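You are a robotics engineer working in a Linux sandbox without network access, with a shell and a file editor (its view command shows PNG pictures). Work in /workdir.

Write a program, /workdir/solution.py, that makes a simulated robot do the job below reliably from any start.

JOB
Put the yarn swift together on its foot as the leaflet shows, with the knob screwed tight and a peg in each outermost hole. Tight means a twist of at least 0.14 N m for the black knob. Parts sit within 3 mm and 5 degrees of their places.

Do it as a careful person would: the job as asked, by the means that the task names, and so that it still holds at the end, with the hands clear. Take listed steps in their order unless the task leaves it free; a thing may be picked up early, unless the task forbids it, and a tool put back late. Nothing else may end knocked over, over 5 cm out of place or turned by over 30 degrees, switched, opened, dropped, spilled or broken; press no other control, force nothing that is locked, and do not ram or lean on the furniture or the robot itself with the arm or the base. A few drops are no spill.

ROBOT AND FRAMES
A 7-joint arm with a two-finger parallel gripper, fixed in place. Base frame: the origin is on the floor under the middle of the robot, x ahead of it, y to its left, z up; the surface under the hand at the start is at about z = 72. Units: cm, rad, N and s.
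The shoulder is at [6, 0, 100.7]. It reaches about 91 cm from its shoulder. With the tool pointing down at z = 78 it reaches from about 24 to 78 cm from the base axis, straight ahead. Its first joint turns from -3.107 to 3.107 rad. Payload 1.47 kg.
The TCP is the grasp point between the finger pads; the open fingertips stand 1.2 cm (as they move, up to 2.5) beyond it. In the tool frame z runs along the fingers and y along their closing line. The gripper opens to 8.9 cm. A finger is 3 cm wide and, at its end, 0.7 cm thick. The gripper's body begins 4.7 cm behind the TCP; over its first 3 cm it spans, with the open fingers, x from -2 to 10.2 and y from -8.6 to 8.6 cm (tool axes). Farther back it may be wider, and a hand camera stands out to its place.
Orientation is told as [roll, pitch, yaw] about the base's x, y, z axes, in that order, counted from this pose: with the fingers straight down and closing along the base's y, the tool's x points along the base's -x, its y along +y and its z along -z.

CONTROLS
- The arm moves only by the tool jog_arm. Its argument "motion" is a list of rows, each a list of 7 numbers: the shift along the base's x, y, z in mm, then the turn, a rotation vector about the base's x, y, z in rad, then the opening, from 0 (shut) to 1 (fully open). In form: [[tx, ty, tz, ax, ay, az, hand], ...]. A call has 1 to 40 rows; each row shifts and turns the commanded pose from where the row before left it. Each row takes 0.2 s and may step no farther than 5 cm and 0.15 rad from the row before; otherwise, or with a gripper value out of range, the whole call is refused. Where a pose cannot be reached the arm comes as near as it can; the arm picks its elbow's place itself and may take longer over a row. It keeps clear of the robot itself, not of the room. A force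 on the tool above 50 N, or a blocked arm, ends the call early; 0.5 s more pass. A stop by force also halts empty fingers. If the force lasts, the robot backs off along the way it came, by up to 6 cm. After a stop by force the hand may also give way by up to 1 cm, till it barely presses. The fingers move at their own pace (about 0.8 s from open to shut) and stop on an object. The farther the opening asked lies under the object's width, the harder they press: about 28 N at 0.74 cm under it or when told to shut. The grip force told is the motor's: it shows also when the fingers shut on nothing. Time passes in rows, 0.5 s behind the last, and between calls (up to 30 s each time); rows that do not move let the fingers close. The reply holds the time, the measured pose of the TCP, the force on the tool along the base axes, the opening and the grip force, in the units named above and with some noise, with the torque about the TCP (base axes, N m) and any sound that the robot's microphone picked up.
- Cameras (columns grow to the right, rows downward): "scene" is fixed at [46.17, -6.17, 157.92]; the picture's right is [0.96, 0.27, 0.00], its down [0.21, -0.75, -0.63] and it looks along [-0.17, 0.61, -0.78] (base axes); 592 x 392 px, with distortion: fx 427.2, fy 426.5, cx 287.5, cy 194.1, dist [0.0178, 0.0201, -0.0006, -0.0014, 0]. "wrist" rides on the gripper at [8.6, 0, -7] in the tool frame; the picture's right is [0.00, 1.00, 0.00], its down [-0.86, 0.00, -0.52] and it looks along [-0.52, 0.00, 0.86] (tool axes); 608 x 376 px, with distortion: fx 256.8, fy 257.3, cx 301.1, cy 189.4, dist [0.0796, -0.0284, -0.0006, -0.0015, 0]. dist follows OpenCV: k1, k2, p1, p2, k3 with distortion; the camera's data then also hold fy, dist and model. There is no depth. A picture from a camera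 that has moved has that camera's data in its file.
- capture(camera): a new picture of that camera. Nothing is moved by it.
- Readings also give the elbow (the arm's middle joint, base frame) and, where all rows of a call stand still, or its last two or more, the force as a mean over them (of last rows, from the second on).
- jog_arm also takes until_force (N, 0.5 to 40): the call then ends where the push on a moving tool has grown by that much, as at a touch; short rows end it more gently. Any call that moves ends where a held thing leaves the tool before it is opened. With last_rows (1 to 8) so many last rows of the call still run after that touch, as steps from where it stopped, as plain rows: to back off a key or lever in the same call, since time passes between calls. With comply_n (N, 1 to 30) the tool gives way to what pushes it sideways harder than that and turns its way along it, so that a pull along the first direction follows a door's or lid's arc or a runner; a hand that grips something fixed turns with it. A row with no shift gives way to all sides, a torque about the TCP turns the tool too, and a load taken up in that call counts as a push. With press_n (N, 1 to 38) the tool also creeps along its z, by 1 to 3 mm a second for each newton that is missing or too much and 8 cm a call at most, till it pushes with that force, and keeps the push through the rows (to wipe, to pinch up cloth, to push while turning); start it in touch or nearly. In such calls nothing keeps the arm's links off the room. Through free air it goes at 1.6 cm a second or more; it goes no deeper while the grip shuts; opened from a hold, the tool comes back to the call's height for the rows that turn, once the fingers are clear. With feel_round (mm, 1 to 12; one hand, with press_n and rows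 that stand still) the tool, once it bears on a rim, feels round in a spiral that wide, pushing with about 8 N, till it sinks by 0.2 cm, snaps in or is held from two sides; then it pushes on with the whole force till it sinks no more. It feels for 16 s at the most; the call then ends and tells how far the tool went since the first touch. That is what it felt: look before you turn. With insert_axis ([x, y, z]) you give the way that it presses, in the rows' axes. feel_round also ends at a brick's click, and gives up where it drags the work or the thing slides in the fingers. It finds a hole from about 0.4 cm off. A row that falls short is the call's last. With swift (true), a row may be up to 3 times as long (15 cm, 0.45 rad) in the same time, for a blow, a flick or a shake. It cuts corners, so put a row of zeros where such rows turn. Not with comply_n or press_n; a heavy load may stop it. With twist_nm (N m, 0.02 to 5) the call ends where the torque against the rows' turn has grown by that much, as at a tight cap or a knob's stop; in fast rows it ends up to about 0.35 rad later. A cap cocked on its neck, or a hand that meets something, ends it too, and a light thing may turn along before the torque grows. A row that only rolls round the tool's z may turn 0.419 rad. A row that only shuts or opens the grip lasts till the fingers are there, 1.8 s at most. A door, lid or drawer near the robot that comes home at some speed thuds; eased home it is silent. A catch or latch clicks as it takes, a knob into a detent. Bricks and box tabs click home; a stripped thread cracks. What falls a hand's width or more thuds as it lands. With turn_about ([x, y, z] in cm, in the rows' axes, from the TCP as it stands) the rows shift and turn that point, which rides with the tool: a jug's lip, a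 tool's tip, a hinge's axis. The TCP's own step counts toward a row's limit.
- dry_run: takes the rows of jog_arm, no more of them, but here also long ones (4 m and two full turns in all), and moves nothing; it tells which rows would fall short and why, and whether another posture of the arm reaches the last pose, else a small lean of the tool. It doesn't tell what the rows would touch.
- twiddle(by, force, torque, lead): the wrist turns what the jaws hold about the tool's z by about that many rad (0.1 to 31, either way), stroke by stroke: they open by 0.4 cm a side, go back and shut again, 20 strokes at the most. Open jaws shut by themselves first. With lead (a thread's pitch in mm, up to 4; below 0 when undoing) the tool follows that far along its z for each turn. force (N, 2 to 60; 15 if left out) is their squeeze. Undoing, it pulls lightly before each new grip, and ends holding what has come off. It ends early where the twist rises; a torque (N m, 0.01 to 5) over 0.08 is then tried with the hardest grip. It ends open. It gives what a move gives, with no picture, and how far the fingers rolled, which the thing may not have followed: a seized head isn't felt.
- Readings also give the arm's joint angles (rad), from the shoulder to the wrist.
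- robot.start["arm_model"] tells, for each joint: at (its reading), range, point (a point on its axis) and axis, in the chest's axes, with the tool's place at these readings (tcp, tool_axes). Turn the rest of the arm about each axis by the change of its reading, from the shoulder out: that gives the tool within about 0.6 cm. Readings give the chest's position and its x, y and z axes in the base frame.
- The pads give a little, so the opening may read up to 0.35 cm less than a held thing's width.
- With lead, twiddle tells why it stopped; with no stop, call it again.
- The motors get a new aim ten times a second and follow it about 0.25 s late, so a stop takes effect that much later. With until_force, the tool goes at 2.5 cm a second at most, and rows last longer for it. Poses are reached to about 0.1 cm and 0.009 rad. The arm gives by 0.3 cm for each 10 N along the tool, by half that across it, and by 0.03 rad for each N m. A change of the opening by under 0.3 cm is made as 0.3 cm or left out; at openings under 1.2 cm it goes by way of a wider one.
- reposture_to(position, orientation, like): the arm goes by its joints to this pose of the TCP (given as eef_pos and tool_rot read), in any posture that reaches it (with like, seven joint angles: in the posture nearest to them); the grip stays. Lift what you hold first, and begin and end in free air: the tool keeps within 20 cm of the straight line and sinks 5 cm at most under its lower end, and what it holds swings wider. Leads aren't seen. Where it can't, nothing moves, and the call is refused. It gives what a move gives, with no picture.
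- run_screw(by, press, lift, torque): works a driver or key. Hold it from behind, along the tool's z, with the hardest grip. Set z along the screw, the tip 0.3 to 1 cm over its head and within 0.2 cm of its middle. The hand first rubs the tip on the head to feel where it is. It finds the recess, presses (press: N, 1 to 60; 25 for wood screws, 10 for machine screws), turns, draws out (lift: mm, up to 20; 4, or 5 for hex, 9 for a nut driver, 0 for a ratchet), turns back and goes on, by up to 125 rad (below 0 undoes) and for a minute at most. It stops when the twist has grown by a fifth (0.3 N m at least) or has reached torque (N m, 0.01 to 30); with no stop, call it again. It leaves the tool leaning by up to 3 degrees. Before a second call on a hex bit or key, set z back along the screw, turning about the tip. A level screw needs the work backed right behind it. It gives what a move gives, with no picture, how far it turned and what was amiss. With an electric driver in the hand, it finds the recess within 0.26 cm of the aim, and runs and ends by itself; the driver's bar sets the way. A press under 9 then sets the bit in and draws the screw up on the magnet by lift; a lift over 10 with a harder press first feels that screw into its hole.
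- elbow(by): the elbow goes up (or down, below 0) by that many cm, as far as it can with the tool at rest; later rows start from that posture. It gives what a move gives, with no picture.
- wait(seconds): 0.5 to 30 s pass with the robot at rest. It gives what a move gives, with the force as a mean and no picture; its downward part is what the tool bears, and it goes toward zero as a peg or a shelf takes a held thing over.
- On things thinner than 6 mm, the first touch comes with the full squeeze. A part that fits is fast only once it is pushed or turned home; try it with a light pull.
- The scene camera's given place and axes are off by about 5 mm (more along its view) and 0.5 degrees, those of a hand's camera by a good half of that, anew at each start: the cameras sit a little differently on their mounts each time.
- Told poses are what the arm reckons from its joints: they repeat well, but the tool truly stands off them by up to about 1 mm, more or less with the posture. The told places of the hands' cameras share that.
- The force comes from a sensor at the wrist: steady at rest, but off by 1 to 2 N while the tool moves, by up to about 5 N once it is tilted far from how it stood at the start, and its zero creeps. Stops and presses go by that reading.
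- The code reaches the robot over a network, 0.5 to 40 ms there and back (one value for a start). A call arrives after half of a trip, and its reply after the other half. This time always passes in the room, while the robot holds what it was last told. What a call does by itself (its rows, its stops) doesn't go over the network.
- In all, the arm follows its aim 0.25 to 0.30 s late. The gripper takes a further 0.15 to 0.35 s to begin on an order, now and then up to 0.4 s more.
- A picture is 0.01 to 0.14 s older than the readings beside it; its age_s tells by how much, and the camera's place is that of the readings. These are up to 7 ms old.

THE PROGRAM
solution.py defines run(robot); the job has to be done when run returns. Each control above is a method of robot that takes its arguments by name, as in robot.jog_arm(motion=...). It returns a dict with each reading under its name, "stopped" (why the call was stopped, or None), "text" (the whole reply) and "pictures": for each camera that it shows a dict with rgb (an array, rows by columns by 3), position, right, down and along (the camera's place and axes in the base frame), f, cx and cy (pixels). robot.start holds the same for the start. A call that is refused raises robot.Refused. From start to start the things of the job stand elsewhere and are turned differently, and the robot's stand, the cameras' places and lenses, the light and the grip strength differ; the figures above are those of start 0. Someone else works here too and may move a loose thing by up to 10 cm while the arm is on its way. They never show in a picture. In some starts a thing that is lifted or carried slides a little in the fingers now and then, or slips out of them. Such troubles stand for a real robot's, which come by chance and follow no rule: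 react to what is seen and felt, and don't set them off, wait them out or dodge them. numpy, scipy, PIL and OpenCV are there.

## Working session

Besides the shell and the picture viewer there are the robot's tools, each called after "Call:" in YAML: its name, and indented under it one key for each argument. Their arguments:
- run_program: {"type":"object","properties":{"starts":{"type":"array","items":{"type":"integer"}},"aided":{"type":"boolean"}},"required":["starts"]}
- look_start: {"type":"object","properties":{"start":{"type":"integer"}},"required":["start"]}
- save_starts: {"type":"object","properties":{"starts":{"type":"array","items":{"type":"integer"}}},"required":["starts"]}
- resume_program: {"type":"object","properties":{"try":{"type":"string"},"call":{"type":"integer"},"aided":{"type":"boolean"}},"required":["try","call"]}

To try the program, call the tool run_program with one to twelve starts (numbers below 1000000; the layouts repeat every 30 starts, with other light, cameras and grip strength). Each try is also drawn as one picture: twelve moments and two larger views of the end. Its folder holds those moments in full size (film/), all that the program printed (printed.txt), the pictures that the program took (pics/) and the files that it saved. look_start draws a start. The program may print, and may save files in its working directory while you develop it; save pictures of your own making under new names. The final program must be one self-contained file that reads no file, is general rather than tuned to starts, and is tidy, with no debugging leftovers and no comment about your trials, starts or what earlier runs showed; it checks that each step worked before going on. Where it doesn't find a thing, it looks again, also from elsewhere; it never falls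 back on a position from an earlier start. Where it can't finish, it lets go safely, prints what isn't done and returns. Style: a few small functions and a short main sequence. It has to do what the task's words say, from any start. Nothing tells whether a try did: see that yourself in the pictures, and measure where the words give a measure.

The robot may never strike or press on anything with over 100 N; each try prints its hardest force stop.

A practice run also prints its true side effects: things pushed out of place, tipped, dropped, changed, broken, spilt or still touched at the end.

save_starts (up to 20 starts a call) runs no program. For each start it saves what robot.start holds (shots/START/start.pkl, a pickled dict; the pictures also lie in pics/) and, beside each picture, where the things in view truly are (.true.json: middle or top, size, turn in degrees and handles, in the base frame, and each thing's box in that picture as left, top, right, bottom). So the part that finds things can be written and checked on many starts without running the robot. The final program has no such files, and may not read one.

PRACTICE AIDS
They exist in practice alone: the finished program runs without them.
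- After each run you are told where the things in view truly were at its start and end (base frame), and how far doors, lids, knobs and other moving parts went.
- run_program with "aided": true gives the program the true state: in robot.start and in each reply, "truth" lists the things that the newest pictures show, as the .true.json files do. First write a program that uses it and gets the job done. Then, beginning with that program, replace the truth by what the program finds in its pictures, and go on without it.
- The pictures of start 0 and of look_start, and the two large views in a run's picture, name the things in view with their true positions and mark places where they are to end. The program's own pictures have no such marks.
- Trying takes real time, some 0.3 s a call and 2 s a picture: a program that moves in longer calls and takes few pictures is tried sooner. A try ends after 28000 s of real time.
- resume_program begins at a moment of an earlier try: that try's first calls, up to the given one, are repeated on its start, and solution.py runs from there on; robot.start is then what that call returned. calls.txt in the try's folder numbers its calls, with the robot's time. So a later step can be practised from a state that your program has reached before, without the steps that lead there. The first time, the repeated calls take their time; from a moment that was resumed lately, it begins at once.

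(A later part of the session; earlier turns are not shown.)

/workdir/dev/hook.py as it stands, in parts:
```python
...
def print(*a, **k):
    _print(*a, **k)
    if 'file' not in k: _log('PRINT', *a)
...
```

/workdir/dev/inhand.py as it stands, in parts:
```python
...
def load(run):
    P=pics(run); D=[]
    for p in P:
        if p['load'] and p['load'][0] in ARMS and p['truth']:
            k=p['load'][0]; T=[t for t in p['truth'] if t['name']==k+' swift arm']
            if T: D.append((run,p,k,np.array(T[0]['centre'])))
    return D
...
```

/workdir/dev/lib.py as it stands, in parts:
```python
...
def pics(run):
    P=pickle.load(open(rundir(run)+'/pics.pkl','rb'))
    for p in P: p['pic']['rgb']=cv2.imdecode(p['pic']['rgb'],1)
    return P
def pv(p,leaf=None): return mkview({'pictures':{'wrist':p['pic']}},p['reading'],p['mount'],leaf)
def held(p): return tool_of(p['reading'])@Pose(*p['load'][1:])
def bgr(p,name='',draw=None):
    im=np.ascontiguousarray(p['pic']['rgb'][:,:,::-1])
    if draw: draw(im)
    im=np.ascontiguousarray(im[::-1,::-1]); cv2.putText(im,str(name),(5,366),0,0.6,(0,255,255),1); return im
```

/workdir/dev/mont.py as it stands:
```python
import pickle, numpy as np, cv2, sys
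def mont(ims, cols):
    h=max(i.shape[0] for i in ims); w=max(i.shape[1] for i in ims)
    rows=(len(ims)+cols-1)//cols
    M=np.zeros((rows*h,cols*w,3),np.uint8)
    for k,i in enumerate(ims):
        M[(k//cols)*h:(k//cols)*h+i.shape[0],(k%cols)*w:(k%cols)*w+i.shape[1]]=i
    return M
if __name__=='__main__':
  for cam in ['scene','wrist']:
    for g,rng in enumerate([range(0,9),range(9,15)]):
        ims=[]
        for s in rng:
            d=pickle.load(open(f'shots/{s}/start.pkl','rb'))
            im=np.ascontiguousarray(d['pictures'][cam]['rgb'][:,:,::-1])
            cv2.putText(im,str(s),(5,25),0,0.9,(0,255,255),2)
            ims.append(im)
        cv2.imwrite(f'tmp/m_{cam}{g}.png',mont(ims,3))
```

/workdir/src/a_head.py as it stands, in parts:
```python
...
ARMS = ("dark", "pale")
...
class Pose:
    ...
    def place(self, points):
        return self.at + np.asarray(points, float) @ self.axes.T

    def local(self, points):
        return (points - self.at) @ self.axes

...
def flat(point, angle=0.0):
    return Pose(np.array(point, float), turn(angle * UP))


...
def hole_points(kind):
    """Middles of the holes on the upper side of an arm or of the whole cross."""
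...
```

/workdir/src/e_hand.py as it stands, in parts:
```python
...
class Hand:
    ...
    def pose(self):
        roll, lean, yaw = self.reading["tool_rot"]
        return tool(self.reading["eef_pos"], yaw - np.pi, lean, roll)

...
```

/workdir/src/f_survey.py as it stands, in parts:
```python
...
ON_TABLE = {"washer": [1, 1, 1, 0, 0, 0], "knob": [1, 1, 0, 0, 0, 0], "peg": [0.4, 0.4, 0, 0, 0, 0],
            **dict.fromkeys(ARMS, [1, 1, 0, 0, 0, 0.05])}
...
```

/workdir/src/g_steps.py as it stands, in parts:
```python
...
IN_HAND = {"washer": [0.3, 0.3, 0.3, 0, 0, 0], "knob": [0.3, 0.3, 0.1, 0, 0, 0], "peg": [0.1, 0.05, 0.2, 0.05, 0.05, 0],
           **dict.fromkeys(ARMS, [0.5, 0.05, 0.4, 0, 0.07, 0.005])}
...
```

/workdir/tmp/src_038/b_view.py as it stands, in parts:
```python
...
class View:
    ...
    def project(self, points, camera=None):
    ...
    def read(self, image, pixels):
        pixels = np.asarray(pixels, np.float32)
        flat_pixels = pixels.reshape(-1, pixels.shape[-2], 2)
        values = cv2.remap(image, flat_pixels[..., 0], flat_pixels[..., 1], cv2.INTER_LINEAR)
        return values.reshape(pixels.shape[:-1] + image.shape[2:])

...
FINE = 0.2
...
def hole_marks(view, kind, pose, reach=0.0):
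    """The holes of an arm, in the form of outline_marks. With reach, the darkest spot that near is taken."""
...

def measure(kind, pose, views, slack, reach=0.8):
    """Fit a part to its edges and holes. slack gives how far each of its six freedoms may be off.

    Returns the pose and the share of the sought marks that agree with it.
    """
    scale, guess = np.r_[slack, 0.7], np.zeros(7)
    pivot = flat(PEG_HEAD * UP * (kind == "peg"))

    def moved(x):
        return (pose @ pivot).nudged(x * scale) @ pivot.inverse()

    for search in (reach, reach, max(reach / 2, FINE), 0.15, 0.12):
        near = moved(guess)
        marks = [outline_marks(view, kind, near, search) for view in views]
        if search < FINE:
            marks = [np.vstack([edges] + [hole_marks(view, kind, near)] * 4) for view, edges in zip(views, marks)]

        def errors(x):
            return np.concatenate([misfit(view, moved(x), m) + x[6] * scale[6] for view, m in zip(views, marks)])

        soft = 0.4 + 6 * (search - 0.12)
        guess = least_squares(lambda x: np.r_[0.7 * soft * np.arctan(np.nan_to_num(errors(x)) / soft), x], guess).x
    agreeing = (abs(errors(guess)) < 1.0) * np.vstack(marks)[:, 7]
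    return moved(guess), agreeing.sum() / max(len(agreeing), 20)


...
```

```bash
cd /workdir && cat src/g_* dev/hook.py dev/ed.py dev/l.sh
```

```text
# ------------------------------------------------------------------ taking and fitting parts

IN_HAND = {"washer": [0.3, 0.3, 0.3, 0, 0, 0], "knob": [0.3, 0.3, 0.1, 0, 0, 0], "peg": [0.1, 0.05, 0.2, 0.05, 0.05, 0],
           **dict.fromkeys(ARMS, [0.5, 0.05, 0.4, 0, 0.07, 0.005])}
PEG_AS_GRIPPED = [0.08, 0.06, 0.02, 0.03, 0.03, 0]
# Heights above its seat: where a part meets its mate, and under which it has passed every edge.
ENTRY = {"washer": 3.5, "dark": 3.0, "pale": 2.1, "knob": 1.1, "peg": TENON}
CLEAR = {"washer": 0.8, "dark": 0.6, "pale": 0.5}
PEG_STAGES = (0.55, 0.85, 1.3)
# Offsets to try, with x away from the spindle.
SEARCH = [np.zeros(3)] * 2 + [radius * heading(a) for radius, count in ((0.08, 2), (0.16, 6), (0.32, 12))
                              for a in np.linspace(0, 2 * np.pi, count, endpoint=False)]


def pick(hand, bench, part, seats=None):
    """Measure a loose part from both sides and from just above, take it and lift it off."""
    score, facing, lean = best_grip(bench, part, seats)
    if score < 0:
        raise Trouble(f"no room to take the {part.kind}")
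    above = grip_at(part, facing, lean).raised(10)
    views = [look_from(hand, bench, above.nudged(np.array([0, side, 0, 0, 0, 0]))) for side in (-7, 7)]
    part.pose, share = measure(part.kind, part.pose, views, ON_TABLE[part.kind], 0.6)
    score, facing, lean = best_grip(bench, part, seats)
    if share < 0.4 or score < 0:
        raise Trouble(f"the {part.kind} is not where it was")
    hand.opening = HOLD[part.kind][2]
    travel(hand, bench, grip_at(part, facing, lean).raised(4.5))
    if measure(part.kind, part.pose, [hand.look()], 0.1 * np.array(ON_TABLE[part.kind]), 0.3)[1] < 0.35:
        raise Trouble(f"the {part.kind} has moved")
    if hand.lower(grip_at(part, facing, lean), force=5.0, step=0.3):
        raise Trouble(f"the fingers met something at the {part.kind}")
    hand.open_to(0.0)
    if abs(hand.width - WIDTH[part.kind]) > 0.35:
        hand.open_to(HOLD[part.kind][2])
        raise Trouble(f"the fingers missed the {part.kind}")
    bench.loose.remove(part)
    hand.load = in_fingers(hand.pose, part)
    hand.as_gripped, hand.taken_from = hand.load.pose, hand.held
    hand.move(hand.pose.raised(3.0), step=1.0)


def sight_load(hand, view):
    """Measure how the part sits in the fingers, where it may have slid."""
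    kind = hand.load.kind
    view = view.whole() if kind == "peg" else view
    slides = (0, -0.5, 0.5, -1, 1) if kind in ARMS else (0,)
    guesses = [hand.pose @ hand.as_gripped @ flat((slid, 0, 0)) for slid in slides] + [hand.held]
    pose, share = max((measure(kind, guess, [view], IN_HAND[kind], 0.7) for guess in guesses), key=lambda fit: round(fit[1], 1))
    if share > 0.3:
        hand.load.pose = hand.pose.inverse() @ pose


def sight_seat(hand, bench, seat):
    """Hold the load over its seat and measure both in one picture. Returns the seat's place in the room."""
    travel(hand, bench, (bench.cross @ seat @ hand.load.pose.inverse()).raised(HOVER[hand.load.kind]))
    view = hand.look()
    sight_load(hand, view)
    sight_cross(bench, [view])
    return bench.cross @ seat


def check_peg(hand, view):
    """A peg that has slid in the fingers cannot be aimed, for the camera does not tell how low it hangs."""
    gripped = hand.pose @ hand.as_gripped
    if np.linalg.norm(measure("peg", gripped, [view.whole()], IN_HAND["peg"], 0.7)[0].at - gripped.at) > 0.28:
        raise Trouble("the peg has slid in the fingers")


def look_down_hole(hand, bench, seat):
    """A picture from where the held peg hangs over its seat, but does not cover the hole."""
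    hover = (seat @ hand.load.pose.inverse()).raised(HOVER["peg"])
    travel(hand, bench, Pose(hover.at - 1.2 * heading(tool_angles(hover)[0]), hover.axes))
    return hand.look()


def centred_on_hole(view, seat):
    hole = centre_hole(view, seat.at + TENON * UP, np.eye(3))
    return Pose(hole - TENON * UP, seat.axes) if apart(hole, seat.at) < 0.5 else seat


def sight_hole(hand, bench, seat):
    """As sight_seat, for a peg."""
    view = look_down_hole(hand, bench, bench.cross @ seat)
    check_peg(hand, view)
    pose, share = measure("peg", hand.pose @ hand.as_gripped, [view.whole()], PEG_AS_GRIPPED, 0.4)
    if share > 0.3:
        hand.load.pose = hand.pose.inverse() @ pose
    sight_cross(bench, [view], near_hub=False)
    return centred_on_hole(view, bench.cross @ seat)


def let_go(hand):
    hand.open_to(HOLD[hand.load.kind][2])


def sink(hand, goal):
    """Lower the load until it is at goal or gets no farther. Returns how high above goal it stays."""
    height = hand.held.at[2] - goal.at[2]
    for _ in range(4):
        before, touched = height, hand.lower(hand.pose.raised(-height), force=3.0)
        height = hand.held.at[2] - goal.at[2]
        if not touched or not 0.15 < height < before - 0.15:
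            break
    return height


def slip_on(hand, goal):
    """Slide the washer or an arm down the spindle, which has a step in it."""
    kind = hand.load.kind
    for _ in range(3):
        height = sink(hand, goal)
        if not CLEAR[kind] < height < ENTRY[kind] - 0.5:
            return height < CLEAR[kind]
        hand.feel_round(1.5)
    return False


def set_on_thread(hand, goal):
    for _ in range(2):
        if sink(hand, goal) < ENTRY["knob"] + 0.2 and hand.is_held():
            return True
        hand.feel_round(3.0)
    return hand.is_held()


def guide_in(hand, goal, hub):
    """Lower a peg in stages, watching the arm under it. That yields to the least push, and its swing tosses pegs out."""
    arm, level = flat(hub, bearing(goal.at - hub)), hand.look_past_peg()
    check_peg(hand, level)
    for depth in PEG_STAGES:
        hand.lower(hand.pose.raised(CROSS_TOP - depth - hand.held.at[2]), force=2.5, step=0.08)
        if depth < PEG_STAGES[-1] and sag_between(level, hand.look_past_peg(), arm) > 0.2:
            return False
    return True


def insert(hand, bench, seats):
    """Carry the load to the best of its seats and lower it in, trying round about if it misses."""
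    kind, seat = hand.load.kind, best_seat(bench, hand.load, seats)[1]
    for offset in SEARCH:
        goal = (sight_hole if kind == "peg" else sight_seat)(hand, bench, seat)
        goal.at += flat(0 * UP, bench.cross.angle + bearing(seat.at)).place(offset)
        hand.bring(goal.raised(ENTRY[kind] + 0.4))
        lower_in = {"knob": set_on_thread, "peg": partial(guide_in, hub=bench.cross.at)}.get(kind, slip_on)
        if lower_in(hand, goal):
            let_go(hand)
            return
        hand.move(hand.pose.raised(goal.at[2] + ENTRY[kind] + 0.6 - hand.held.at[2]), step=0.1)
    raise Trouble(f"the {kind} does not find its seat")


def tighten(hand, bench):
    """Screw the knob down from straight above until the twist rises."""
    knob = Part("knob", flat(at_height(bench.cross.at, KNOB_ON_THREAD)))
    grip = grip_at(knob, tool_angles(hand.pose)[0], 0.0)
    hand.move(grip, step=0.5)
    hand.move(grip)
    for _ in range(5):
        hand.order("twiddle", by=15.0, force=15.0, torque=TIGHT, lead=1.25)
        hand.opening = hand.width
        if "torque asked" in (hand.reading["stopped"] or ""):
            return
    raise Stuck("the knob does not come tight")


def next_hole(bench):
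    """An empty outermost hole: opposite a lone peg, so that the cross stays level, and the one by the block last."""
    holes = PLACES["peg"]
    block = np.mean([peg.pose.at for peg in of_kind(bench.loose, "peg")], axis=0)
    last = np.argmin(apart(bench.cross.place(holes), block))
    filled = [any(apart(hole, peg.pose.at) < 1 for peg in of_kind(bench.fitted, "peg")) for hole in holes]
    empty = [k for k in (last + np.array([1, 3, 2, 0])) % 4 if not filled[k]]
    return holes[max(empty, key=lambda k: filled[(k + 2) % 4])]


def fit(hand, bench, kind):
    """Take a part of a kind and set it in."""
    seats = seats_at(kind, next_hole(bench) if kind == "peg" else PLACES[kind][0])
    pick(hand, bench, max(of_kind(bench.loose, kind), key=lambda part: best_grip(bench, part, seats)[0]), seats)
    insert(hand, bench, seats)
    if kind == "knob":
        tighten(hand, bench)


def cross_merit(bench, angle, knob):
    """How well a cross at this angle keeps clear of the pegs and the loose arms and lets the hand get at the knob."""
    trial = replace(bench, cross=flat(bench.cross.at, angle), fitted=[Part(kind, seats_at(kind, 0 * UP)[0]) for kind in ARMS],
                    loose=of_kind(bench.loose, "peg", "block", "knob"))
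    arms = np.vstack([arm.bulk(trial.cross) for arm in trial.fitted])
    to_pegs = min([gaps(arms, peg.bulk())[0].min() for peg in of_kind(bench.loose, "peg")], default=9.0)
    to_pale = min([gaps(trial.fitted[0].bulk(trial.cross), arm.bulk())[0].min() for arm in of_kind(bench.loose, "pale")])
    farthest = apart(trial.cross.place(hole_points("cross")), SHOULDER).max()
    to_knob = best_grip(trial, knob)[0] if knob else 1.0
    return min(to_pegs / 3, to_pale / 1.5, to_knob / 0.7, 1.0) + 0.01 * to_pegs - 0.02 * (farthest - apart(bench.foot.at, SHOULDER) - 12)


def best_cross(bench, knob):
    return max((cross_merit(bench, angle, knob), angle) for angle in np.radians(np.arange(0, 180, 7.5)))


def free_spot(bench):
    """A place on the bare table, near the foot, that stays free when the cross is on."""
    spots = [bench.cross.place(radius * heading(angle)) for radius in (11, 13, 15, 17, 19)
             for angle in np.radians([a + b for a in (45, 135, 225, 315) for b in (-12, 0, 12)])]
    spots = [at_height(spot, TABLE) for spot in spots]
    disc = np.array([radius * heading(angle) for radius in (1.5, 3, 4.5) for angle in SPINS[::3]])

    def merit(spot):
        table, seen = np.sum([view.sample(["table"], spot + disc) for view in bench.views], axis=0)
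        room = gaps(Part("knob", flat(spot)).bulk(), bench.obstacles())[0].min()
        to_leaflet = -bench.leaflet.local(spot)[0]
        return 10 * table.sum() / max(seen.sum(), 1) + 0.3 * min(room, 5, to_leaflet - 6) - 0.02 * apart(spot, SHOULDER)

    return max(spots, key=merit)


def put_down(hand, bench, spot):
    """Set the load down at a pose and draw the hand back."""
    if hand.load.kind == "peg":
        view = look_down_hole(hand, bench, spot)
        sight_load(hand, view)
        spot = centred_on_hole(view, spot)
        hand.bring(spot.raised(TENON + 0.8))
    else:
        travel(hand, bench, (spot @ hand.load.pose.inverse()).raised(3.0))
    if sink(hand, spot) > 0.8:
        hand.feel_round(3.0)
    let_go(hand)


def move_aside(hand, bench, part):
    pick(hand, bench, part)
    put_down(hand, bench, Pose(free_spot(bench), hand.held.axes))


def free_hand(hand, bench):
    """Put back what the hand still holds, or else lower it until it bears on something; then draw the hand up."""
    with suppress(Trouble):
        if hand.load:
            put_down(hand, bench, hand.taken_from)
    with suppress(Trouble):
        if hand.load:
            sink(hand, flat(at_height(hand.held.at, TABLE)))
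            let_go(hand)
    hand.follow([hand.pose.raised(4.0)], step=1.0)


def attempt(step, hand, bench, what):
    """Run a step, and leave the hand empty and clear whatever comes of it."""
    try:
        step(hand, bench, what)
    except Trouble as trouble:
        print(f"{trouble}; looking again")
    finally:
        free_hand(hand, bench)


def lay_out_cross(hand, bench):
    """Choose how the cross is to stand; move the knob aside if it would be in the way."""
    best_merit, best_angle = best_cross(bench, None)
    for _ in range(3):
        knob = of_kind(bench.loose, "knob")[0]
        merit, angle = best_cross(bench, knob)
        if merit > min(0.8, best_merit - 0.1):
            break
        bench.cross = flat(bench.cross.at, best_angle)
        attempt(move_aside, hand, bench, knob)
        survey(hand, bench)
    bench.cross = flat(bench.cross.at, angle)


def fit_all(hand, bench, kind):
    """Fit the parts of a kind until the pictures show them seated."""
    for _ in range(4 * KIT[kind] + 4):
        attempt(fit, hand, bench, kind)
        survey(hand, bench, kind)
        if len(of_kind(bench.fitted, kind)) == KIT[kind]:
            return
    raise Stuck(f"the {kind} does not go into its place")


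def run(robot):
    hand, to_fit = Hand(robot), list(KIT)
    try:
        bench = get_bearings(hand)
        survey(hand, bench)
        for kind in KIT:
            if kind == "dark":
                lay_out_cross(hand, bench)
            fit_all(hand, bench, kind)
            to_fit.remove(kind)
        print("The swift is put together.")
    except (Stuck, Trouble) as cause:
        print(f"Not done: {', '.join(to_fit)} ({cause})")


# ---- practice only: logging
import pickle as _pk, time as _tm, traceback as _tb
_LOG = open('log.txt', 'w'); _PICS = []; _S = {'truth': {}, 'n': 0}
np.set_printoptions(suppress=True, linewidth=220, precision=2)
def _log(*a): print(*a, file=_LOG, flush=True)
class _Rec:
    def __init__(s, r): s.r = r; s.start = r.start; s.Refused = r.Refused; s.last = r.start
    def __getattr__(s, name):
        def call(**k):
            r = getattr(s.r, name)(**k); _S['n'] += 1
            if name == 'capture':
                p = r['pictures'][k['camera']]; h = _S.get('hand')
                _PICS.append(dict(pic={**p, 'rgb': cv2.imencode('.png', p['rgb'])[1]}, reading={a: b for a, b in s.last.items() if a not in ('pictures', 'text')}, truth=r.get('truth'), n=_S['n'], mount=h.mount.copy(),
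                                  load=None if h.load is None else (h.load.kind, h.load.pose.at.copy(), h.load.pose.axes.copy())))
                _S['truth'] = r.get('truth') or []
                _log(f"  [{_S['n']}] pic {len(_PICS) - 1}", s.last['eef_pos'], s.last['tool_rot'])
            else:
                s.last = r; extra = [l for l in r['text'].split('\n') if l.startswith('heard')]
                if r['stopped'] or extra or name != 'jog_arm' or k.get('until_force') or k.get('press_n'):
                    _log(f"  [{_S['n']}] {name} t={r['clock']}", r['eef_pos'], 'F', r['contact_force'], 'w', r['gripper_width'], (r['stopped'] or '').replace('the force on the tool changed by as much as was asked', 'TOUCH').split('; the commanded')[0][:110], extra or '', r.get('fingers rolled', ''), r.get('the tool went since the first touch', ''))
            return r
        return call
_NAME = {'washer': 'brass washer', 'knob': 'black knob', 'dark': 'dark swift arm', 'pale': 'pale swift arm', 'peg': 'swift peg', 'cross': 'dark swift arm'}
_MID = {'washer': .25, 'knob': 1.0, 'dark': .9, 'pale': .9, 'peg': 5.0, 'cross': .9}
def _vs(kind, pose):
    T = [t for t in _S['truth'] if t['name'] == _NAME.get(kind) and 'yaw' in t]
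    if not T: return ''
    c = pose.place([0, 0, _MID[kind]]); t = min(T, key=lambda t: np.linalg.norm(c - t['centre']))
    a = '' if kind in SHAPE else f" dyaw {np.degrees(wrapped(pose.angle - np.radians(t['yaw'] + 90), np.pi)):.1f}"
    return f"| err {c - t['centre']}{a} truetilt {t['tilt']}"
def _wrap(name, show):
    f = globals()[name]
    def g(*a, **k):
        if show is None: _log(name, *[x for x in a if isinstance(x, str)], *[x.kind for x in a if isinstance(x, Part)])
        r = f(*a, **k)
        if show and not (name == 'measure' and _S.get('quiet')): _log('   ', name, show(r, *a, **k))
        return r
    globals()[name] = g
_wrap('measure', lambda r, kind, pose, views, *a: f"{kind} {r[0].at} ang {np.degrees(r[0].angle):.1f} tilt {np.degrees(r[0].tilt):.1f} moved {r[0].at - pose.at} share {r[1]:.2f} views {len(views)} {_vs(kind, r[0])}")
_wrap('calibrate', lambda r, *a: r)
_wrap('best_cross', lambda r, *a: np.round(r, 2))
_wrap('find_cross', lambda r, *a: np.degrees(r))
_wrap('is_seated', lambda r, b, p: f'{r} {p.kind}')
for _n in ('survey', 'pick', 'insert', 'tighten', 'put_down'): _wrap(_n, None)
_sight = sight
def sight(kind, *a):
    _S['quiet'] = True; r = _sight(kind, *a); _S['quiet'] = False
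    _log('    sight', kind, *[f"{p.pose.at} {_vs(kind, p.pose)[5:].split('truetilt')[0]};" for p in r]); return r
_init = Hand.__init__
def _hinit(s, r): _init(s, r); _S['hand'] = s
Hand.__init__ = _hinit
_lg = let_go
def let_go(hand): _log('    let_go', hand.load.kind, hand.held.at, 'F', hand.reading['contact_force']); _lg(hand)
_di = guide_in
def guide_in(hand, goal, hub):
    look = hand.look_past_peg
    def spy():
        v = look(); T = [t for t in _S['truth'] if 'yaw' in t]
        _log('      peg at', hand.held.at - goal.at, 'face', round(np.degrees(wrapped(tool_angles(hand.pose)[0] - bearing(goal.at - hub)))), 'arms', [t['foot_top_z'] for t in T if 'arm' in t['name']], 'pegs', [(t['centre'][2], t['tilt']) for t in T if t['name'] == 'swift peg' and t['centre'][2] != 77.5]); return v
    hand.look_past_peg = spy; r = _di(hand, goal, hub); del hand.look_past_peg; _log('    drop_in', r); return r
_wrap('sag_between', lambda r, *a: f'{r:.2f}')
_wrap('centred_on_hole', lambda r, view, seat: f'{r.at} shift {r.at - seat.at} {r is seat}')
_wrap('sight_hole', lambda r, hand, bench, seat: f"{r.at} shift {r.at - (bench.cross @ seat).at}")
_wrap('sight_seat', lambda r, hand, bench, seat: f"{r.at} shift {r.at - (bench.cross @ seat).at}")
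_fa = fit_all
def fit_all(hand, bench, kind): _pk.dump((hand.mount, _dump(bench)), open(f"state_{kind}.pkl", 'wb')); _log('STATE', kind, _S['n']); _fa(hand, bench, kind)
def _dump(b): d = lambda p: (p.at, p.axes); return d(b.foot), d(b.cross), d(b.leaflet), [(p.kind, d(p.pose)) for p in b.loose], [(p.kind, d(p.pose)) for p in b.fitted]
def _load(robot, path):
    hand = Hand(robot); hand.mount, s = _pk.load(open(path, 'rb'))
    return hand, Bench(*[Pose(*x) for x in s[:3]], *[[Part(k, Pose(*x)) for k, x in l] for l in s[3:]])
_run = run; _print = print
def print(*a, **k):
    _print(*a, **k)
    if 'file' not in k: _log('PRINT', *a)
def run(robot):
    t0 = _tm.time()
    try: _run(_Rec(robot))
    except Exception: _log(_tb.format_exc()); raise
    finally:
        _pk.dump(_PICS, open('pics.pkl', 'wb')); _log('real', round(_tm.time() - t0), 'cpu', round(_tm.process_time()), 'calls', _S['n'], 'pics', len(_PICS))
def sub(f, a, b):
    f = '/workdir/src/' + f if not f.startswith('dev') else '/workdir/' + f
    import glob; f = glob.glob(f + '*')[0]
    s = open(f).read(); assert s.count(a) == 1, (f, a, s.count(a)); open(f, 'w').write(s.replace(a, b))
#!/bin/bash
# dev/l.sh RUN FROM-PATTERN [lines]
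sed -n "/$2/,\$p" /workdir/runs/$1/log.txt | grep -v 'measure foot\|find_cross' | sed 's/stopped in row [0-9]*: //; s/  */ /g; s/jog_arm //' | cut -c1-${W:-170} | head -${3:-60}
```

```bash
cd /workdir && ls runs | tail -30; cat dev/lib.py; cat dev/pegs.py; cat dev/aim.py; cat tmp/kick.py; dev/l.sh 040_start72 'STATE pale' 30
```

```text
037_start10
037_start12
037_start2
037_start35
037_start39
037_start6
038_start0
039_start30
039_start31
039_start33
039_start34
039_start36
039_start38
039_start41
039_start43
040_start38
040_start41
040_start60
040_start62
040_start65
040_start67
040_start69
040_start70
040_start72
040_start74
041_start41
042_start41
043_start41
044_start41
045_start41
import glob, pickle, time, sys
exec(''.join(open(f).read() for f in sorted(glob.glob('/workdir/src/*.py'))))
sys.path.insert(0,'/workdir/dev')
from mont import mont
np.set_printoptions(suppress=True,linewidth=220,precision=2)
def tool_of(l): return Pose(np.array(l['eef_pos']),Rotation.from_euler('xyz',l['tool_rot']).as_matrix()@np.diag([-1.,1,-1]))
def mkview(r,l,mount=np.zeros(6),leaf=None):
    v=View(r['pictures']['wrist'],mount)
    for b in finger_boxes(l['gripper_width']): v.hide(tool_of(l).place(list(product(*b))))
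    if leaf is not None: v.hide(leaflet_corners(leaf))
    return v
def rundir(a): return sorted(glob.glob(f'/workdir/runs/{a}*'))[-1] if not a.startswith('runs') else a
def pics(run):
    P=pickle.load(open(rundir(run)+'/pics.pkl','rb'))
    for p in P: p['pic']['rgb']=cv2.imdecode(p['pic']['rgb'],1)
    return P
def pv(p,leaf=None): return mkview({'pictures':{'wrist':p['pic']}},p['reading'],p['mount'],leaf)
def held(p): return tool_of(p['reading'])@Pose(*p['load'][1:])
def bgr(p,name='',draw=None):
    im=np.ascontiguousarray(p['pic']['rgb'][:,:,::-1])
    if draw: draw(im)
    im=np.ascontiguousarray(im[::-1,::-1]); cv2.putText(im,str(name),(5,366),0,0.6,(0,255,255),1); return im
import re,sys,glob
for run in sorted(glob.glob(f'/workdir/runs/{sys.argv[1]}*')):
    L=open(run+'/log.txt').read().split('STATE peg')[-1].split('\n'); out=[]; cur=''
    for l in L:
        m=re.search(r'peg at \[(.*?)\] face (\S+) arms (.*) pegs (.*)',l)
        if m:
            arms=eval(m[3]); sag=max([77.7-a[0] for a in arms]+[0]); 
            if not cur: cur=f"f{m[2]}:"
            cur+=f" {sag:.1f}"
        if 'sag_between' in l: cur+='('+l.split()[-1]+')'
        if 'gauge' in l: out.append('g'+re.sub(' +',' ',l.split('gauge ')[1].split(' lean')[0]))
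        if 'drop_in' in l: out.append(cur+(' OK' if 'True' in l else ' miss')); cur=''
        if 'PRINT' in l: out.append(l[6:30])
        if 'heard' in l: out.append('HEARD'+l.split('heard')[1][:12])
    print(run.split('_')[-1], ' | '.join(out))
exec(open('/workdir/dev/lib.py').read())
import re
def insertions(run):
    P=pics(run); log=open(rundir(run)+'/log.txt').read().split('\n'); out=[]; last=None; cur=None
    for l in log:
        m=re.search(r'\] pic (\d+)',l)
        if m: last=int(m.group(1))
        m=re.search(r'measure cross \[(.*?)\]',l)
        if m: hub=np.array(m.group(1).split(),float)
        m=re.search(r'sight_hole \[(.*?)\]',l)
        if m: cur=dict(run=run,sight=P[last],goal=np.array(m.group(1).split(),float),hub=hub,stages=[],sags=[])
        if 'peg at' in l and cur: cur['stages'].append(P[last])
        m=re.search(r'sag_between (\S+)',l)
        if m and cur: cur['sags'].append(float(m.group(1)))
        m=re.search(r'drop_in (\w+)',l)
        if m and cur: cur['ok']=m.group(1)=='True'; cur['after']=P[last+1:last+4]; out.append(cur); cur=None
    return out
if __name__=='__main__':
    D=[d for a in sys.argv[1:] for r in sorted(glob.glob(f'/workdir/runs/{a}_*')) if os.path.exists(r+'/pics.pkl') for d in insertions('runs/'+r.split('/')[-1])] if (os:=__import__('os')) else 0
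    pickle.dump(D,open('tmp/ins.pkl','wb')); print(len(D))

def state(robot):
    r = robot.capture(camera='wrist'); T = [t for t in r['truth'] if 'yaw' in t]
    A = [t for t in T if 'arm' in t['name']]; at = np.array(robot.last['eef_pos'])
    G = sorted([t for t in T if t['name'] == 'swift peg' and t['centre'][2] != 77.5], key=lambda t: apart(np.array(t['centre']), at))
    return f"sag {max(77.7 - t['foot_top_z'][0] for t in A):.1f} yaw {A[0]['yaw']:.0f} held {G[0]['tilt']} {[(t['centre'][2], t['tilt'], round(t['yaw'])) for t in G[1:]]}", G, View(r['pictures']['wrist'])
def cycle(robot, hand, top, rad, off, step=0.08, force=2.5, depth=0.95):
    goal = Pose(top.at + flat(0 * UP, rad).place([*off, 0]), top.axes)
    for _ in range(8):
        nearer = Pose(hand.pose.at + (goal.at - hand.pose.at) * [0.5, 0.5, 0.9], hand.pose.axes)
        hand.move(nearer.raised(0.3), nearer, step=0.2)
        if apart(goal.at, hand.pose.at) < 0.025: break
    a = flat(top.at, rad).local(hand.pose.at)
    hand.follow([hand.pose.raised(-depth)] * 2, step, **({'until_force': force} if force else {}))
    b = flat(top.at, rad).local(hand.pose.at)
    s, G, _ = state(robot)
    hand.move(hand.pose.raised(depth), step=0.1); s2, G2, _ = state(robot)
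    _log('S', a[:2], b, s, '| UP', s2[8:] if s2[8:] != s[8:] else '='); return len(G2) > 1 and all(abs(t['centre'][2] - 83) < .3 for t in G2[1:])
def begin(robot):
    hand = Hand(robot); hand.reading = robot.wait(seconds=1); hand.opening = 0.0; return hand, hand.pose
STATE pale 75
pick pale
 [77] pic 23 [21.22, 78.78, 85.16] [0.002, 0.601, -2.448]
 [79] pic 24 [31.09, 71.95, 85.16] [-0.005, 0.599, -2.443]
 measure pale [31.18 81.25 72. ] ang -139.9 tilt 0.0 moved [1.38 1.21 0. ] share 0.60 views 2 | err [1.58 1.25 0. ] truetilt 0
PRINT the pale is not where it was; looking again
survey pale
 [82] pic 25 [21.01, 59.32, 105.95] [0.0, -0.002, -0.796]
 [84] pic 26 [37.1, 51.35, 105.96] [0.002, 0.122, -2.372]
 [86] pic 27 [48.33, 32.71, 106.06] [-0.002, -0.003, 2.344]
 measure cross [37.95 47.74 77.7 ] ang 97.4 tilt 0.0 moved [ 0.07 -0.01 0. ] share 0.42 views 3 | err [0.05 0.04 0. ] truetilt 0
 measure pale [37.94 47.67 77.97] ang -172.7 tilt 0.4 moved [-0.01 -0.07 0.27] share 0.09 views 3 | err [ 8.33 -32.34 5.97] truetilt 0
 is_seated False pale
 sight pale [29.81 80.04 72. ] [0.21 0.04 0. ] ;
 sight knob [49.01 34.4 72.4 ] [ 0.01 -0. 0. ] ;
 sight peg [54.31 40.15 72.5 ] [ 0.11 -0.05 0. ] ; [56.41 36.96 72.5 ] [ 0.01 -0.14 0. ] ; [59.59 39.05 72.5 ] [ 0.09 -0.15 0. ] ; [57.5 42.26 72.5 ] [ 0.1 -0.04 0. ] ;
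pick pale
 [88] pic 28 [21.31, 78.84, 85.15] [0.004, 0.602, -2.445]
 [90] pic 29 [31.1, 71.97, 85.09] [0.004, 0.602, -2.445]
 measure pale [30.74 80.83 72. ] ang -140.0 tilt 0.0 moved [0.93 0.79 0. ] share 0.61 views 2 | err [1.14 0.83 0. ] truetilt 0
PRINT the pale is not where it was; looking again
survey pale
 [93] pic 30 [21.02, 59.19, 106.01] [-0.005, -0.001, -0.798]
 [95] pic 31 [37.19, 51.35, 105.98] [-0.004, 0.119, -2.365]
 [97] pic 32 [48.2, 32.79, 105.99] [0.005, 0.002, 2.344]
 measure cross [37.93 47.74 77.7 ] ang 97.4 tilt 0.0 moved [ 0.06 -0. 0. ] share 0.41 views 3 | err [0.03 0.04 0. ] truetilt 0
 measure pale [37.93 47.69 77.96] ang -172.5 tilt 0.4 moved [ 0. -0.05 0.26] share 0.08 views 3 | err [ 8.33 -32.31 5.96] truetilt 0
 is_seated False pale
 sight pale [29.8 80.03 72. ] [0.2 0.03 0. ] ;
 sight knob [48.99 34.4 72.4 ] [-0.01 0. 0. ] ;
```

```bash
cd /workdir && cat dev/mont.py; cat > tmp/p72.py <<'EOF'
exec(open('/workdir/dev/lib.py').read())
P=pics('040_start72')
T=[t for t in P[23]['truth'] if t['name']=='pale swift arm']; print(T)
true=flat([29.6,80.0,72],np.radians(-140))
ims=[]
for i in (23,24,25,26):
    v=pv(P[i])
    def draw(im):
        for q in v.project(true.place(hole_points('pale'))): cv2.circle(im,tuple(int(x) for x in q),2,(0,0,255),-1)
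        im[v.seen<0.5]//=2
    ims.append(bgr(P[i],i,draw))
cv2.imwrite('tmp/a.png',np.vstack([np.hstack(ims[:2]),np.hstack(ims[2:])]))
EOF
python tmp/p72.py
```

```text
import pickle, numpy as np, cv2, sys
def mont(ims, cols):
    h=max(i.shape[0] for i in ims); w=max(i.shape[1] for i in ims)
    rows=(len(ims)+cols-1)//cols
    M=np.zeros((rows*h,cols*w,3),np.uint8)
    for k,i in enumerate(ims):
        M[(k//cols)*h:(k//cols)*h+i.shape[0],(k%cols)*w:(k%cols)*w+i.shape[1]]=i
    return M
if __name__=='__main__':
  for cam in ['scene','wrist']:
    for g,rng in enumerate([range(0,9),range(9,15)]):
        ims=[]
        for s in rng:
            d=pickle.load(open(f'shots/{s}/start.pkl','rb'))
            im=np.ascontiguousarray(d['pictures'][cam]['rgb'][:,:,::-1])
            cv2.putText(im,str(s),(5,25),0,0.9,(0,255,255),2)
            ims.append(im)
        cv2.imwrite(f'tmp/m_{cam}{g}.png',mont(ims,3))
[{'name': 'pale swift arm', 'centre': [29.6, 80.0, 72.9], 'size': [2.6, 37.0, 1.8], 'yaw': 130.0, 'tilt': 0, 'foot_top_z': [72.0, 73.8]}]
```

View /workdir/tmp/a.png

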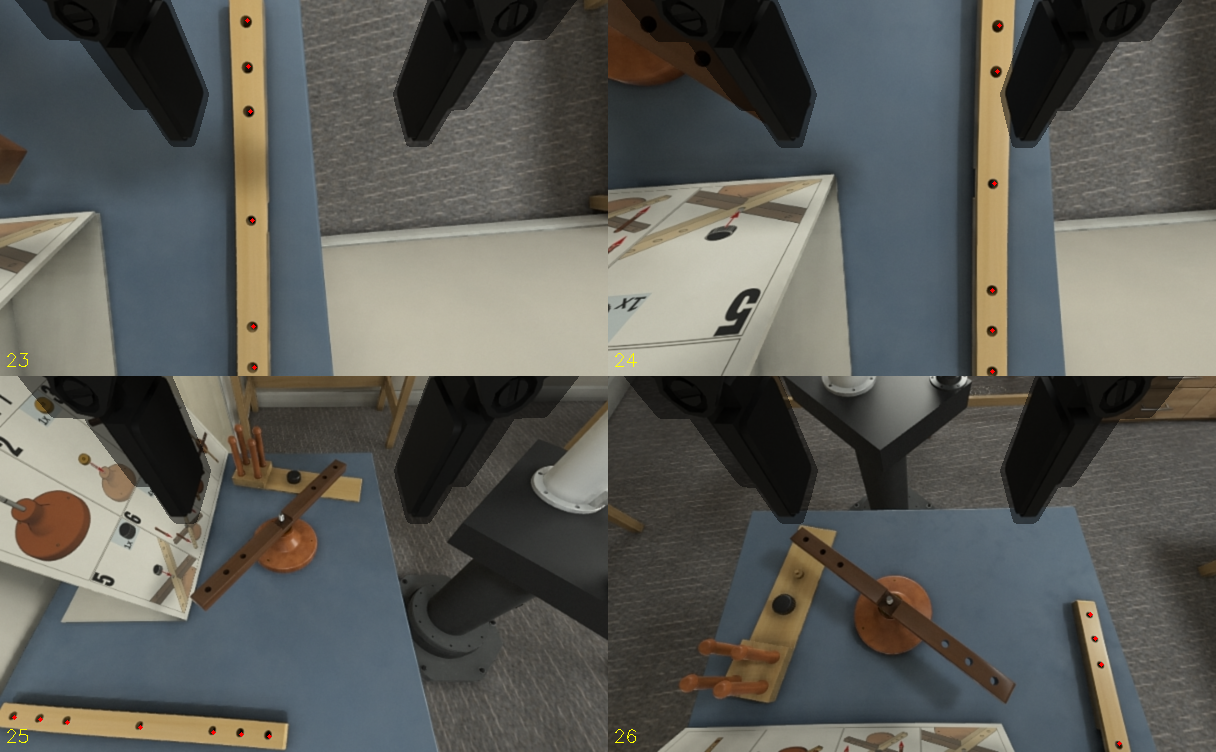

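```bash
cd /workdir && cat dev/inhand.py | head -60; cat > dev/armpick.py <<'EOF'
exec(open('/workdir/dev/lib.py').read())
import re,os
D=[]
for run in sorted(glob.glob('runs/03[3579]_*')+glob.glob('runs/040_*')):
    if not os.path.exists(run+'/pics.pkl'): continue
    L=open(run+'/log.txt').read().split('\n'); P=None
    for i,l in enumerate(L):
        if l.startswith('pick dark') or l.startswith('pick pale'):
            kind=l.split()[1]; idx=[]
            for k in L[i+1:i+8]:
                m=re.search(r'\] pic (\d+)',k)
                if m: idx.append(int(m.group(1)))
                m=re.search(r'measure \w+ \[(.*?)\] ang (\S+) .* moved \[(.*?)\]',k)
                if m and len(idx)==2:
                    P=P or pics(run); T=[t for t in P[idx[0]]['truth'] if t['name']==kind+' swift arm' and 'yaw' in t]
                    if T:
                        at=np.array(m.group(1).split(),float)-np.array(m.group(3).split(),float)
                        D.append((run,kind,at,np.radians(float(m.group(2))),[P[j] for j in idx],T[0]))
                    break
pickle.dump(D,open('tmp/armpick.pkl','wb')); print(len(D))
EOF
python dev/armpick.py
```

```text
exec(open('/workdir/dev/lib.py').read())
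import re
from multiprocessing import Pool
src=open('/workdir/src/b_view.py').read()
def variant(cond):
    i=src.index('def hole_marks'); j=src.index('def sag_between'); exec(src[i:j].replace('0.55 *','0.42 *').replace('if search < FINE:\n            marks',f'if {cond}:\n            marks'),globals())
def load(run):
    P=pics(run); D=[]
    for p in P:
        if p['load'] and p['load'][0] in ARMS and p['truth']:
            k=p['load'][0]; T=[t for t in p['truth'] if t['name']==k+' swift arm']
            if T: D.append((run,p,k,np.array(T[0]['centre'])))
    return D
def job(d):
    run,p,k,c=d; v=pv(p); rng=np.random.default_rng(1); out=[]
    h=held(p); e0=h.local(c)-[0,0,.9]
    for off in ((0,0),(.35,.3),(-.6,.45),(.8,0)):
        g=h@flat((e0[0]+off[0],0,e0[2]+off[1])); row=[]
        for cos in ("True","search<reach"):
            variant(cos)
            fits=[measure(k,g@flat((s,0,0)),[v],IN_HAND[k],0.7) for s in (0,-.5,.5,-1,1)]
            a=max(fits,key=lambda f:round(f[1],1))
            b=max(fits,key=lambda f:np.sum(abs(misfit(v,f[0],hole_marks(v,k,f[0])))<1))
            row+=[(x[0].local(c)-[0,0,.9])[0] for x in (a,b)]
        out.append(row)
    return k,np.array(out)
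D=[d for a in sys.argv[1:] for r in sorted(glob.glob(f'/workdir/runs/{a}_*')) for d in load('runs/'+r.split('/')[-1])]
R=Pool(2).map(job,D)
for k in ARMS:
    A=np.array([r for kk,r in R if kk==k]); print(k,len(A))
    for j,n in enumerate(('all share','all holes','3rd share','3rd holes')): print('  ',n,'median',np.median(abs(A[:,:,j]),0),'>0.15:',(abs(A[:,:,j])>.15).sum(0),'max',abs(A[:,:,j]).max(0))
98
```

```bash
cd /workdir && cat > tmp/ap.py <<'EOF'
exec(open('/workdir/dev/lib.py').read())
from multiprocessing import Pool
src=open('/workdir/src/b_view.py').read()
i=src.index('def measure'); j=src.index('def sag_between')
old='''        if search < FINE:
            marks = [np.vstack([edges] + [hole_marks(view, kind, near)] * 4) for view, edges in zip(views, marks)]'''
V={'old':old,
   'all':'''        marks = [np.vstack([edges] + [hole_marks(view, kind, near)] * 4) for view, edges in zip(views, marks)]''',
   'reach':'''        marks = [np.vstack([edges] + [hole_marks(view, kind, near, search * (search > FINE))] * 4) for view, edges in zip(views, marks)]'''}
def job(d):
    run,kind,at,ang,PP,T=d; views=[pv(p) for p in PP]; out=[]
    for name,code in V.items():
        exec(src[i:j].replace(old,code),globals()); row=[]
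        for off in (0,0.5,-0.5):
            t=time.process_time(); pose,share=measure(kind,flat(at,ang)@flat((off,0,0)),views,ON_TABLE[kind],0.6)
            e=pose.local(np.array(T['centre'])); row.append([e[0],e[1],share,time.process_time()-t])
        out.append(row)
    return np.array(out)
D=pickle.load(open('tmp/armpick.pkl','rb'))
R=np.array(Pool(2).map(job,D))
for k,n in enumerate(V):
    A=R[:,k]; print(n,'along med',np.median(abs(A[:,:,0]),0),'>.2',(abs(A[:,:,0])>.2).sum(0),'max',abs(A[:,:,0]).max(0),'across max',abs(A[:,:,1]).max(0),'share min',A[:,:,2].min(0),'t',A[:,:,3].mean())
for d,r in zip(D,R):
    if abs(r[2,:,0]).max()>.2: print(d[0],d[1],r[:,0,:3].tolist().__repr__()[:0],r[:,:,0],r[2,:,2])
EOF
time python tmp/ap.py
```

```text
old along med [0.06 0.06 0.06] >.2 [13 13 10] max [2.01 2.01 2.  ] across max [0.19 0.2  0.19] share min [0.57 0.52 0.59] t 0.11821807958163276
all along med [0.05 0.05 0.05] >.2 [0 0 1] max [0.17 0.17 0.92] across max [0.19 0.19 0.19] share min [0.8  0.8  0.77] t 0.1625047889285713
reach along med [0.05 0.05 0.05] >.2 [0 0 0] max [0.17 0.17 0.17] across max [0.19 0.19 0.19] share min [0.8 0.8 0.8] t 0.20192396142176874
real	1m15.445s
user	2m23.363s
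sys	0m0.369s
```

```bash
cd /workdir && cat dev/seated.py | head -40; cat > tmp/ih.py <<'EOF'
exec(open('/workdir/dev/lib.py').read())
from multiprocessing import Pool
src=open('/workdir/src/b_view.py').read()
i=src.index('def measure'); j=src.index('def sag_between')
old='''        if search < FINE:
            marks = [np.vstack([edges] + [hole_marks(view, kind, near)] * 4) for view, edges in zip(views, marks)]'''
V={'old':old,
   'reach':'''        marks = [np.vstack([edges] + [hole_marks(view, kind, near, search * (search > FINE))] * 4) for view, edges in zip(views, marks)]'''}
def load(run):
    P=pics(run); D=[]
    for p in P:
        if p['load'] and p['load'][0] in ARMS and p['truth']:
            k=p['load'][0]; T=[t for t in p['truth'] if t['name']==k+' swift arm']
            if T: D.append((run,p,k,np.array(T[0]['centre'])))
    return D
def job(d):
    run,p,k,c=d; v=pv(p); out=[]
    h=held(p); e0=h.local(c)-[0,0,.9]
    for off in ((0,0),(.35,.3),(-.6,.45)):
        g=h@flat((e0[0]+off[0],0,e0[2]+off[1])); row=[]
        for name,code in V.items():
            exec(src[i:j].replace(old,code),globals())
            fits=[measure(k,g@flat((s,0,0)),[v],IN_HAND[k],0.7) for s in (0,-.5,.5,-1,1)]
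            a=max(fits,key=lambda f:round(f[1],1))
            row+=[(x[0].local(c)-[0,0,.9])[0] for x in (a,fits[0])]
        out.append(row)
    return k,np.array(out)
D=[d for a in ('037','039','040') for r in sorted(glob.glob(f'/workdir/runs/{a}_*')) for d in load('runs/'+r.split('/')[-1])]
R=Pool(2).map(job,D)
for k in ARMS:
    A=np.array([r for kk,r in R if kk==k]); print(k,len(A))
    for j,n in enumerate(('old best','old first','reach best','reach first')): print('  ',n,'median',np.median(abs(A[:,:,j]),0),'>0.15:',(abs(A[:,:,j])>.15).sum(0),'max',abs(A[:,:,j]).max(0))
EOF
time python tmp/ih.py
```

```text
exec(open('/workdir/dev/lib.py').read())
import re
from multiprocessing import Pool
def job(run):
    out=[]
    try: P=pics(run); mount,s=pickle.load(open(rundir(run)+'/state_peg.pkl','rb'))
    except Exception: return out
    bench=Bench(*[Pose(*x) for x in s[:3]],*[[Part(k,Pose(*x)) for k,x in l] for l in s[3:]])
    log=open(rundir(run)+'/log.txt').read()
    n0=int(re.search(r'STATE peg (\d+)',log).group(1)); nk=int(re.search(r'STATE knob (\d+)',log).group(1))
    O=[p for p in P if p['reading']['eef_pos'][2]>105 and p['n']>nk-7 and p['load'] is None]
    for i in range(0,len(O)-2,3):
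        V=[pv(p) for p in O[i:i+3]]; bench.views=V
        for a in find_cross(V,bench.foot): bench.cross=flat(bench.cross.at,bench.cross.angle+wrapped(a-bench.cross.angle,np.pi))
        sight_cross(bench,V)
        T=[t for p in O[i:i+3] for t in p['truth'] if 'yaw' in t]
        for kind in ('knob','peg') if i<7 else ('peg',):
          for pt in PLACES[kind]:
            seat=bench.cross@flat(pt)
            sl=[0.3,0.3,0.5,0.02,0.02,0] if kind=='peg' else [0.1,0.1,0.5,0.02,0.02,0]
            pose,share=measure(kind,seat,V,sl)
            lab=any(t['name']=={'peg':'swift peg','knob':'black knob'}[kind] and apart(np.array(t['centre']),seat.at)<1 and abs(t['centre'][2]-{'peg':83,'knob':80.6}[kind])<.15 and t['tilt']<4 for t in T)
            out.append((run,i,kind,lab,share,apart(pose.at,seat.at),pose.at[2]-seat.at[2],np.degrees(pose.tilt)))
    return out
runs=[d.split('/')[-1] for a in sys.argv[1:] for d in sorted(glob.glob(f'/workdir/runs/{a}_*'))]
R=sum(Pool(2).map(job,['runs/'+r for r in runs]),[])
pickle.dump(R,open('tmp/seated.pkl','wb'))
for kind in ('knob','peg'):
  for lab in (True,False):
    A=np.array([r[4:] for r in R if r[2]==kind and r[3]==lab]); print(kind,lab,len(A)); print(np.percentile(A,[0,5,50,95,100],axis=0).T)
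for r in R:
    if r[3]!=(r[4]>.35 and r[5]<.6 and abs(r[6])<.35): print(r)
dark 35
   old best median [0.09 0.15 0.58] >0.15: [11 17 28] max [1.24 1.34 1.3 ]
   old first median [0.09 0.22 0.57] >0.15: [ 7 24 35] max [0.31 0.37 0.73]
   reach best median [0.09 0.1  0.11] >0.15: [13 11 15] max [1.22 1.02 1.95]
   reach first median [0.09 0.1  0.16] >0.15: [13 13 18] max [0.48 0.49 0.61]
pale 24
   old best median [0.03 0.04 0.06] >0.15: [0 2 5] max [0.12 0.81 0.77]
   old first median [0.03 0.05 0.57] >0.15: [ 0 11 22] max [0.12 0.36 0.77]
   reach best median [0.04 0.04 0.06] >0.15: [0 1 1] max [0.12 0.83 0.16]
   reach first median [0.04 0.04 0.06] >0.15: [0 0 1] max [0.12 0.12 0.16]
real	1m6.328s
user	1m53.702s
sys	0m0.575s
```

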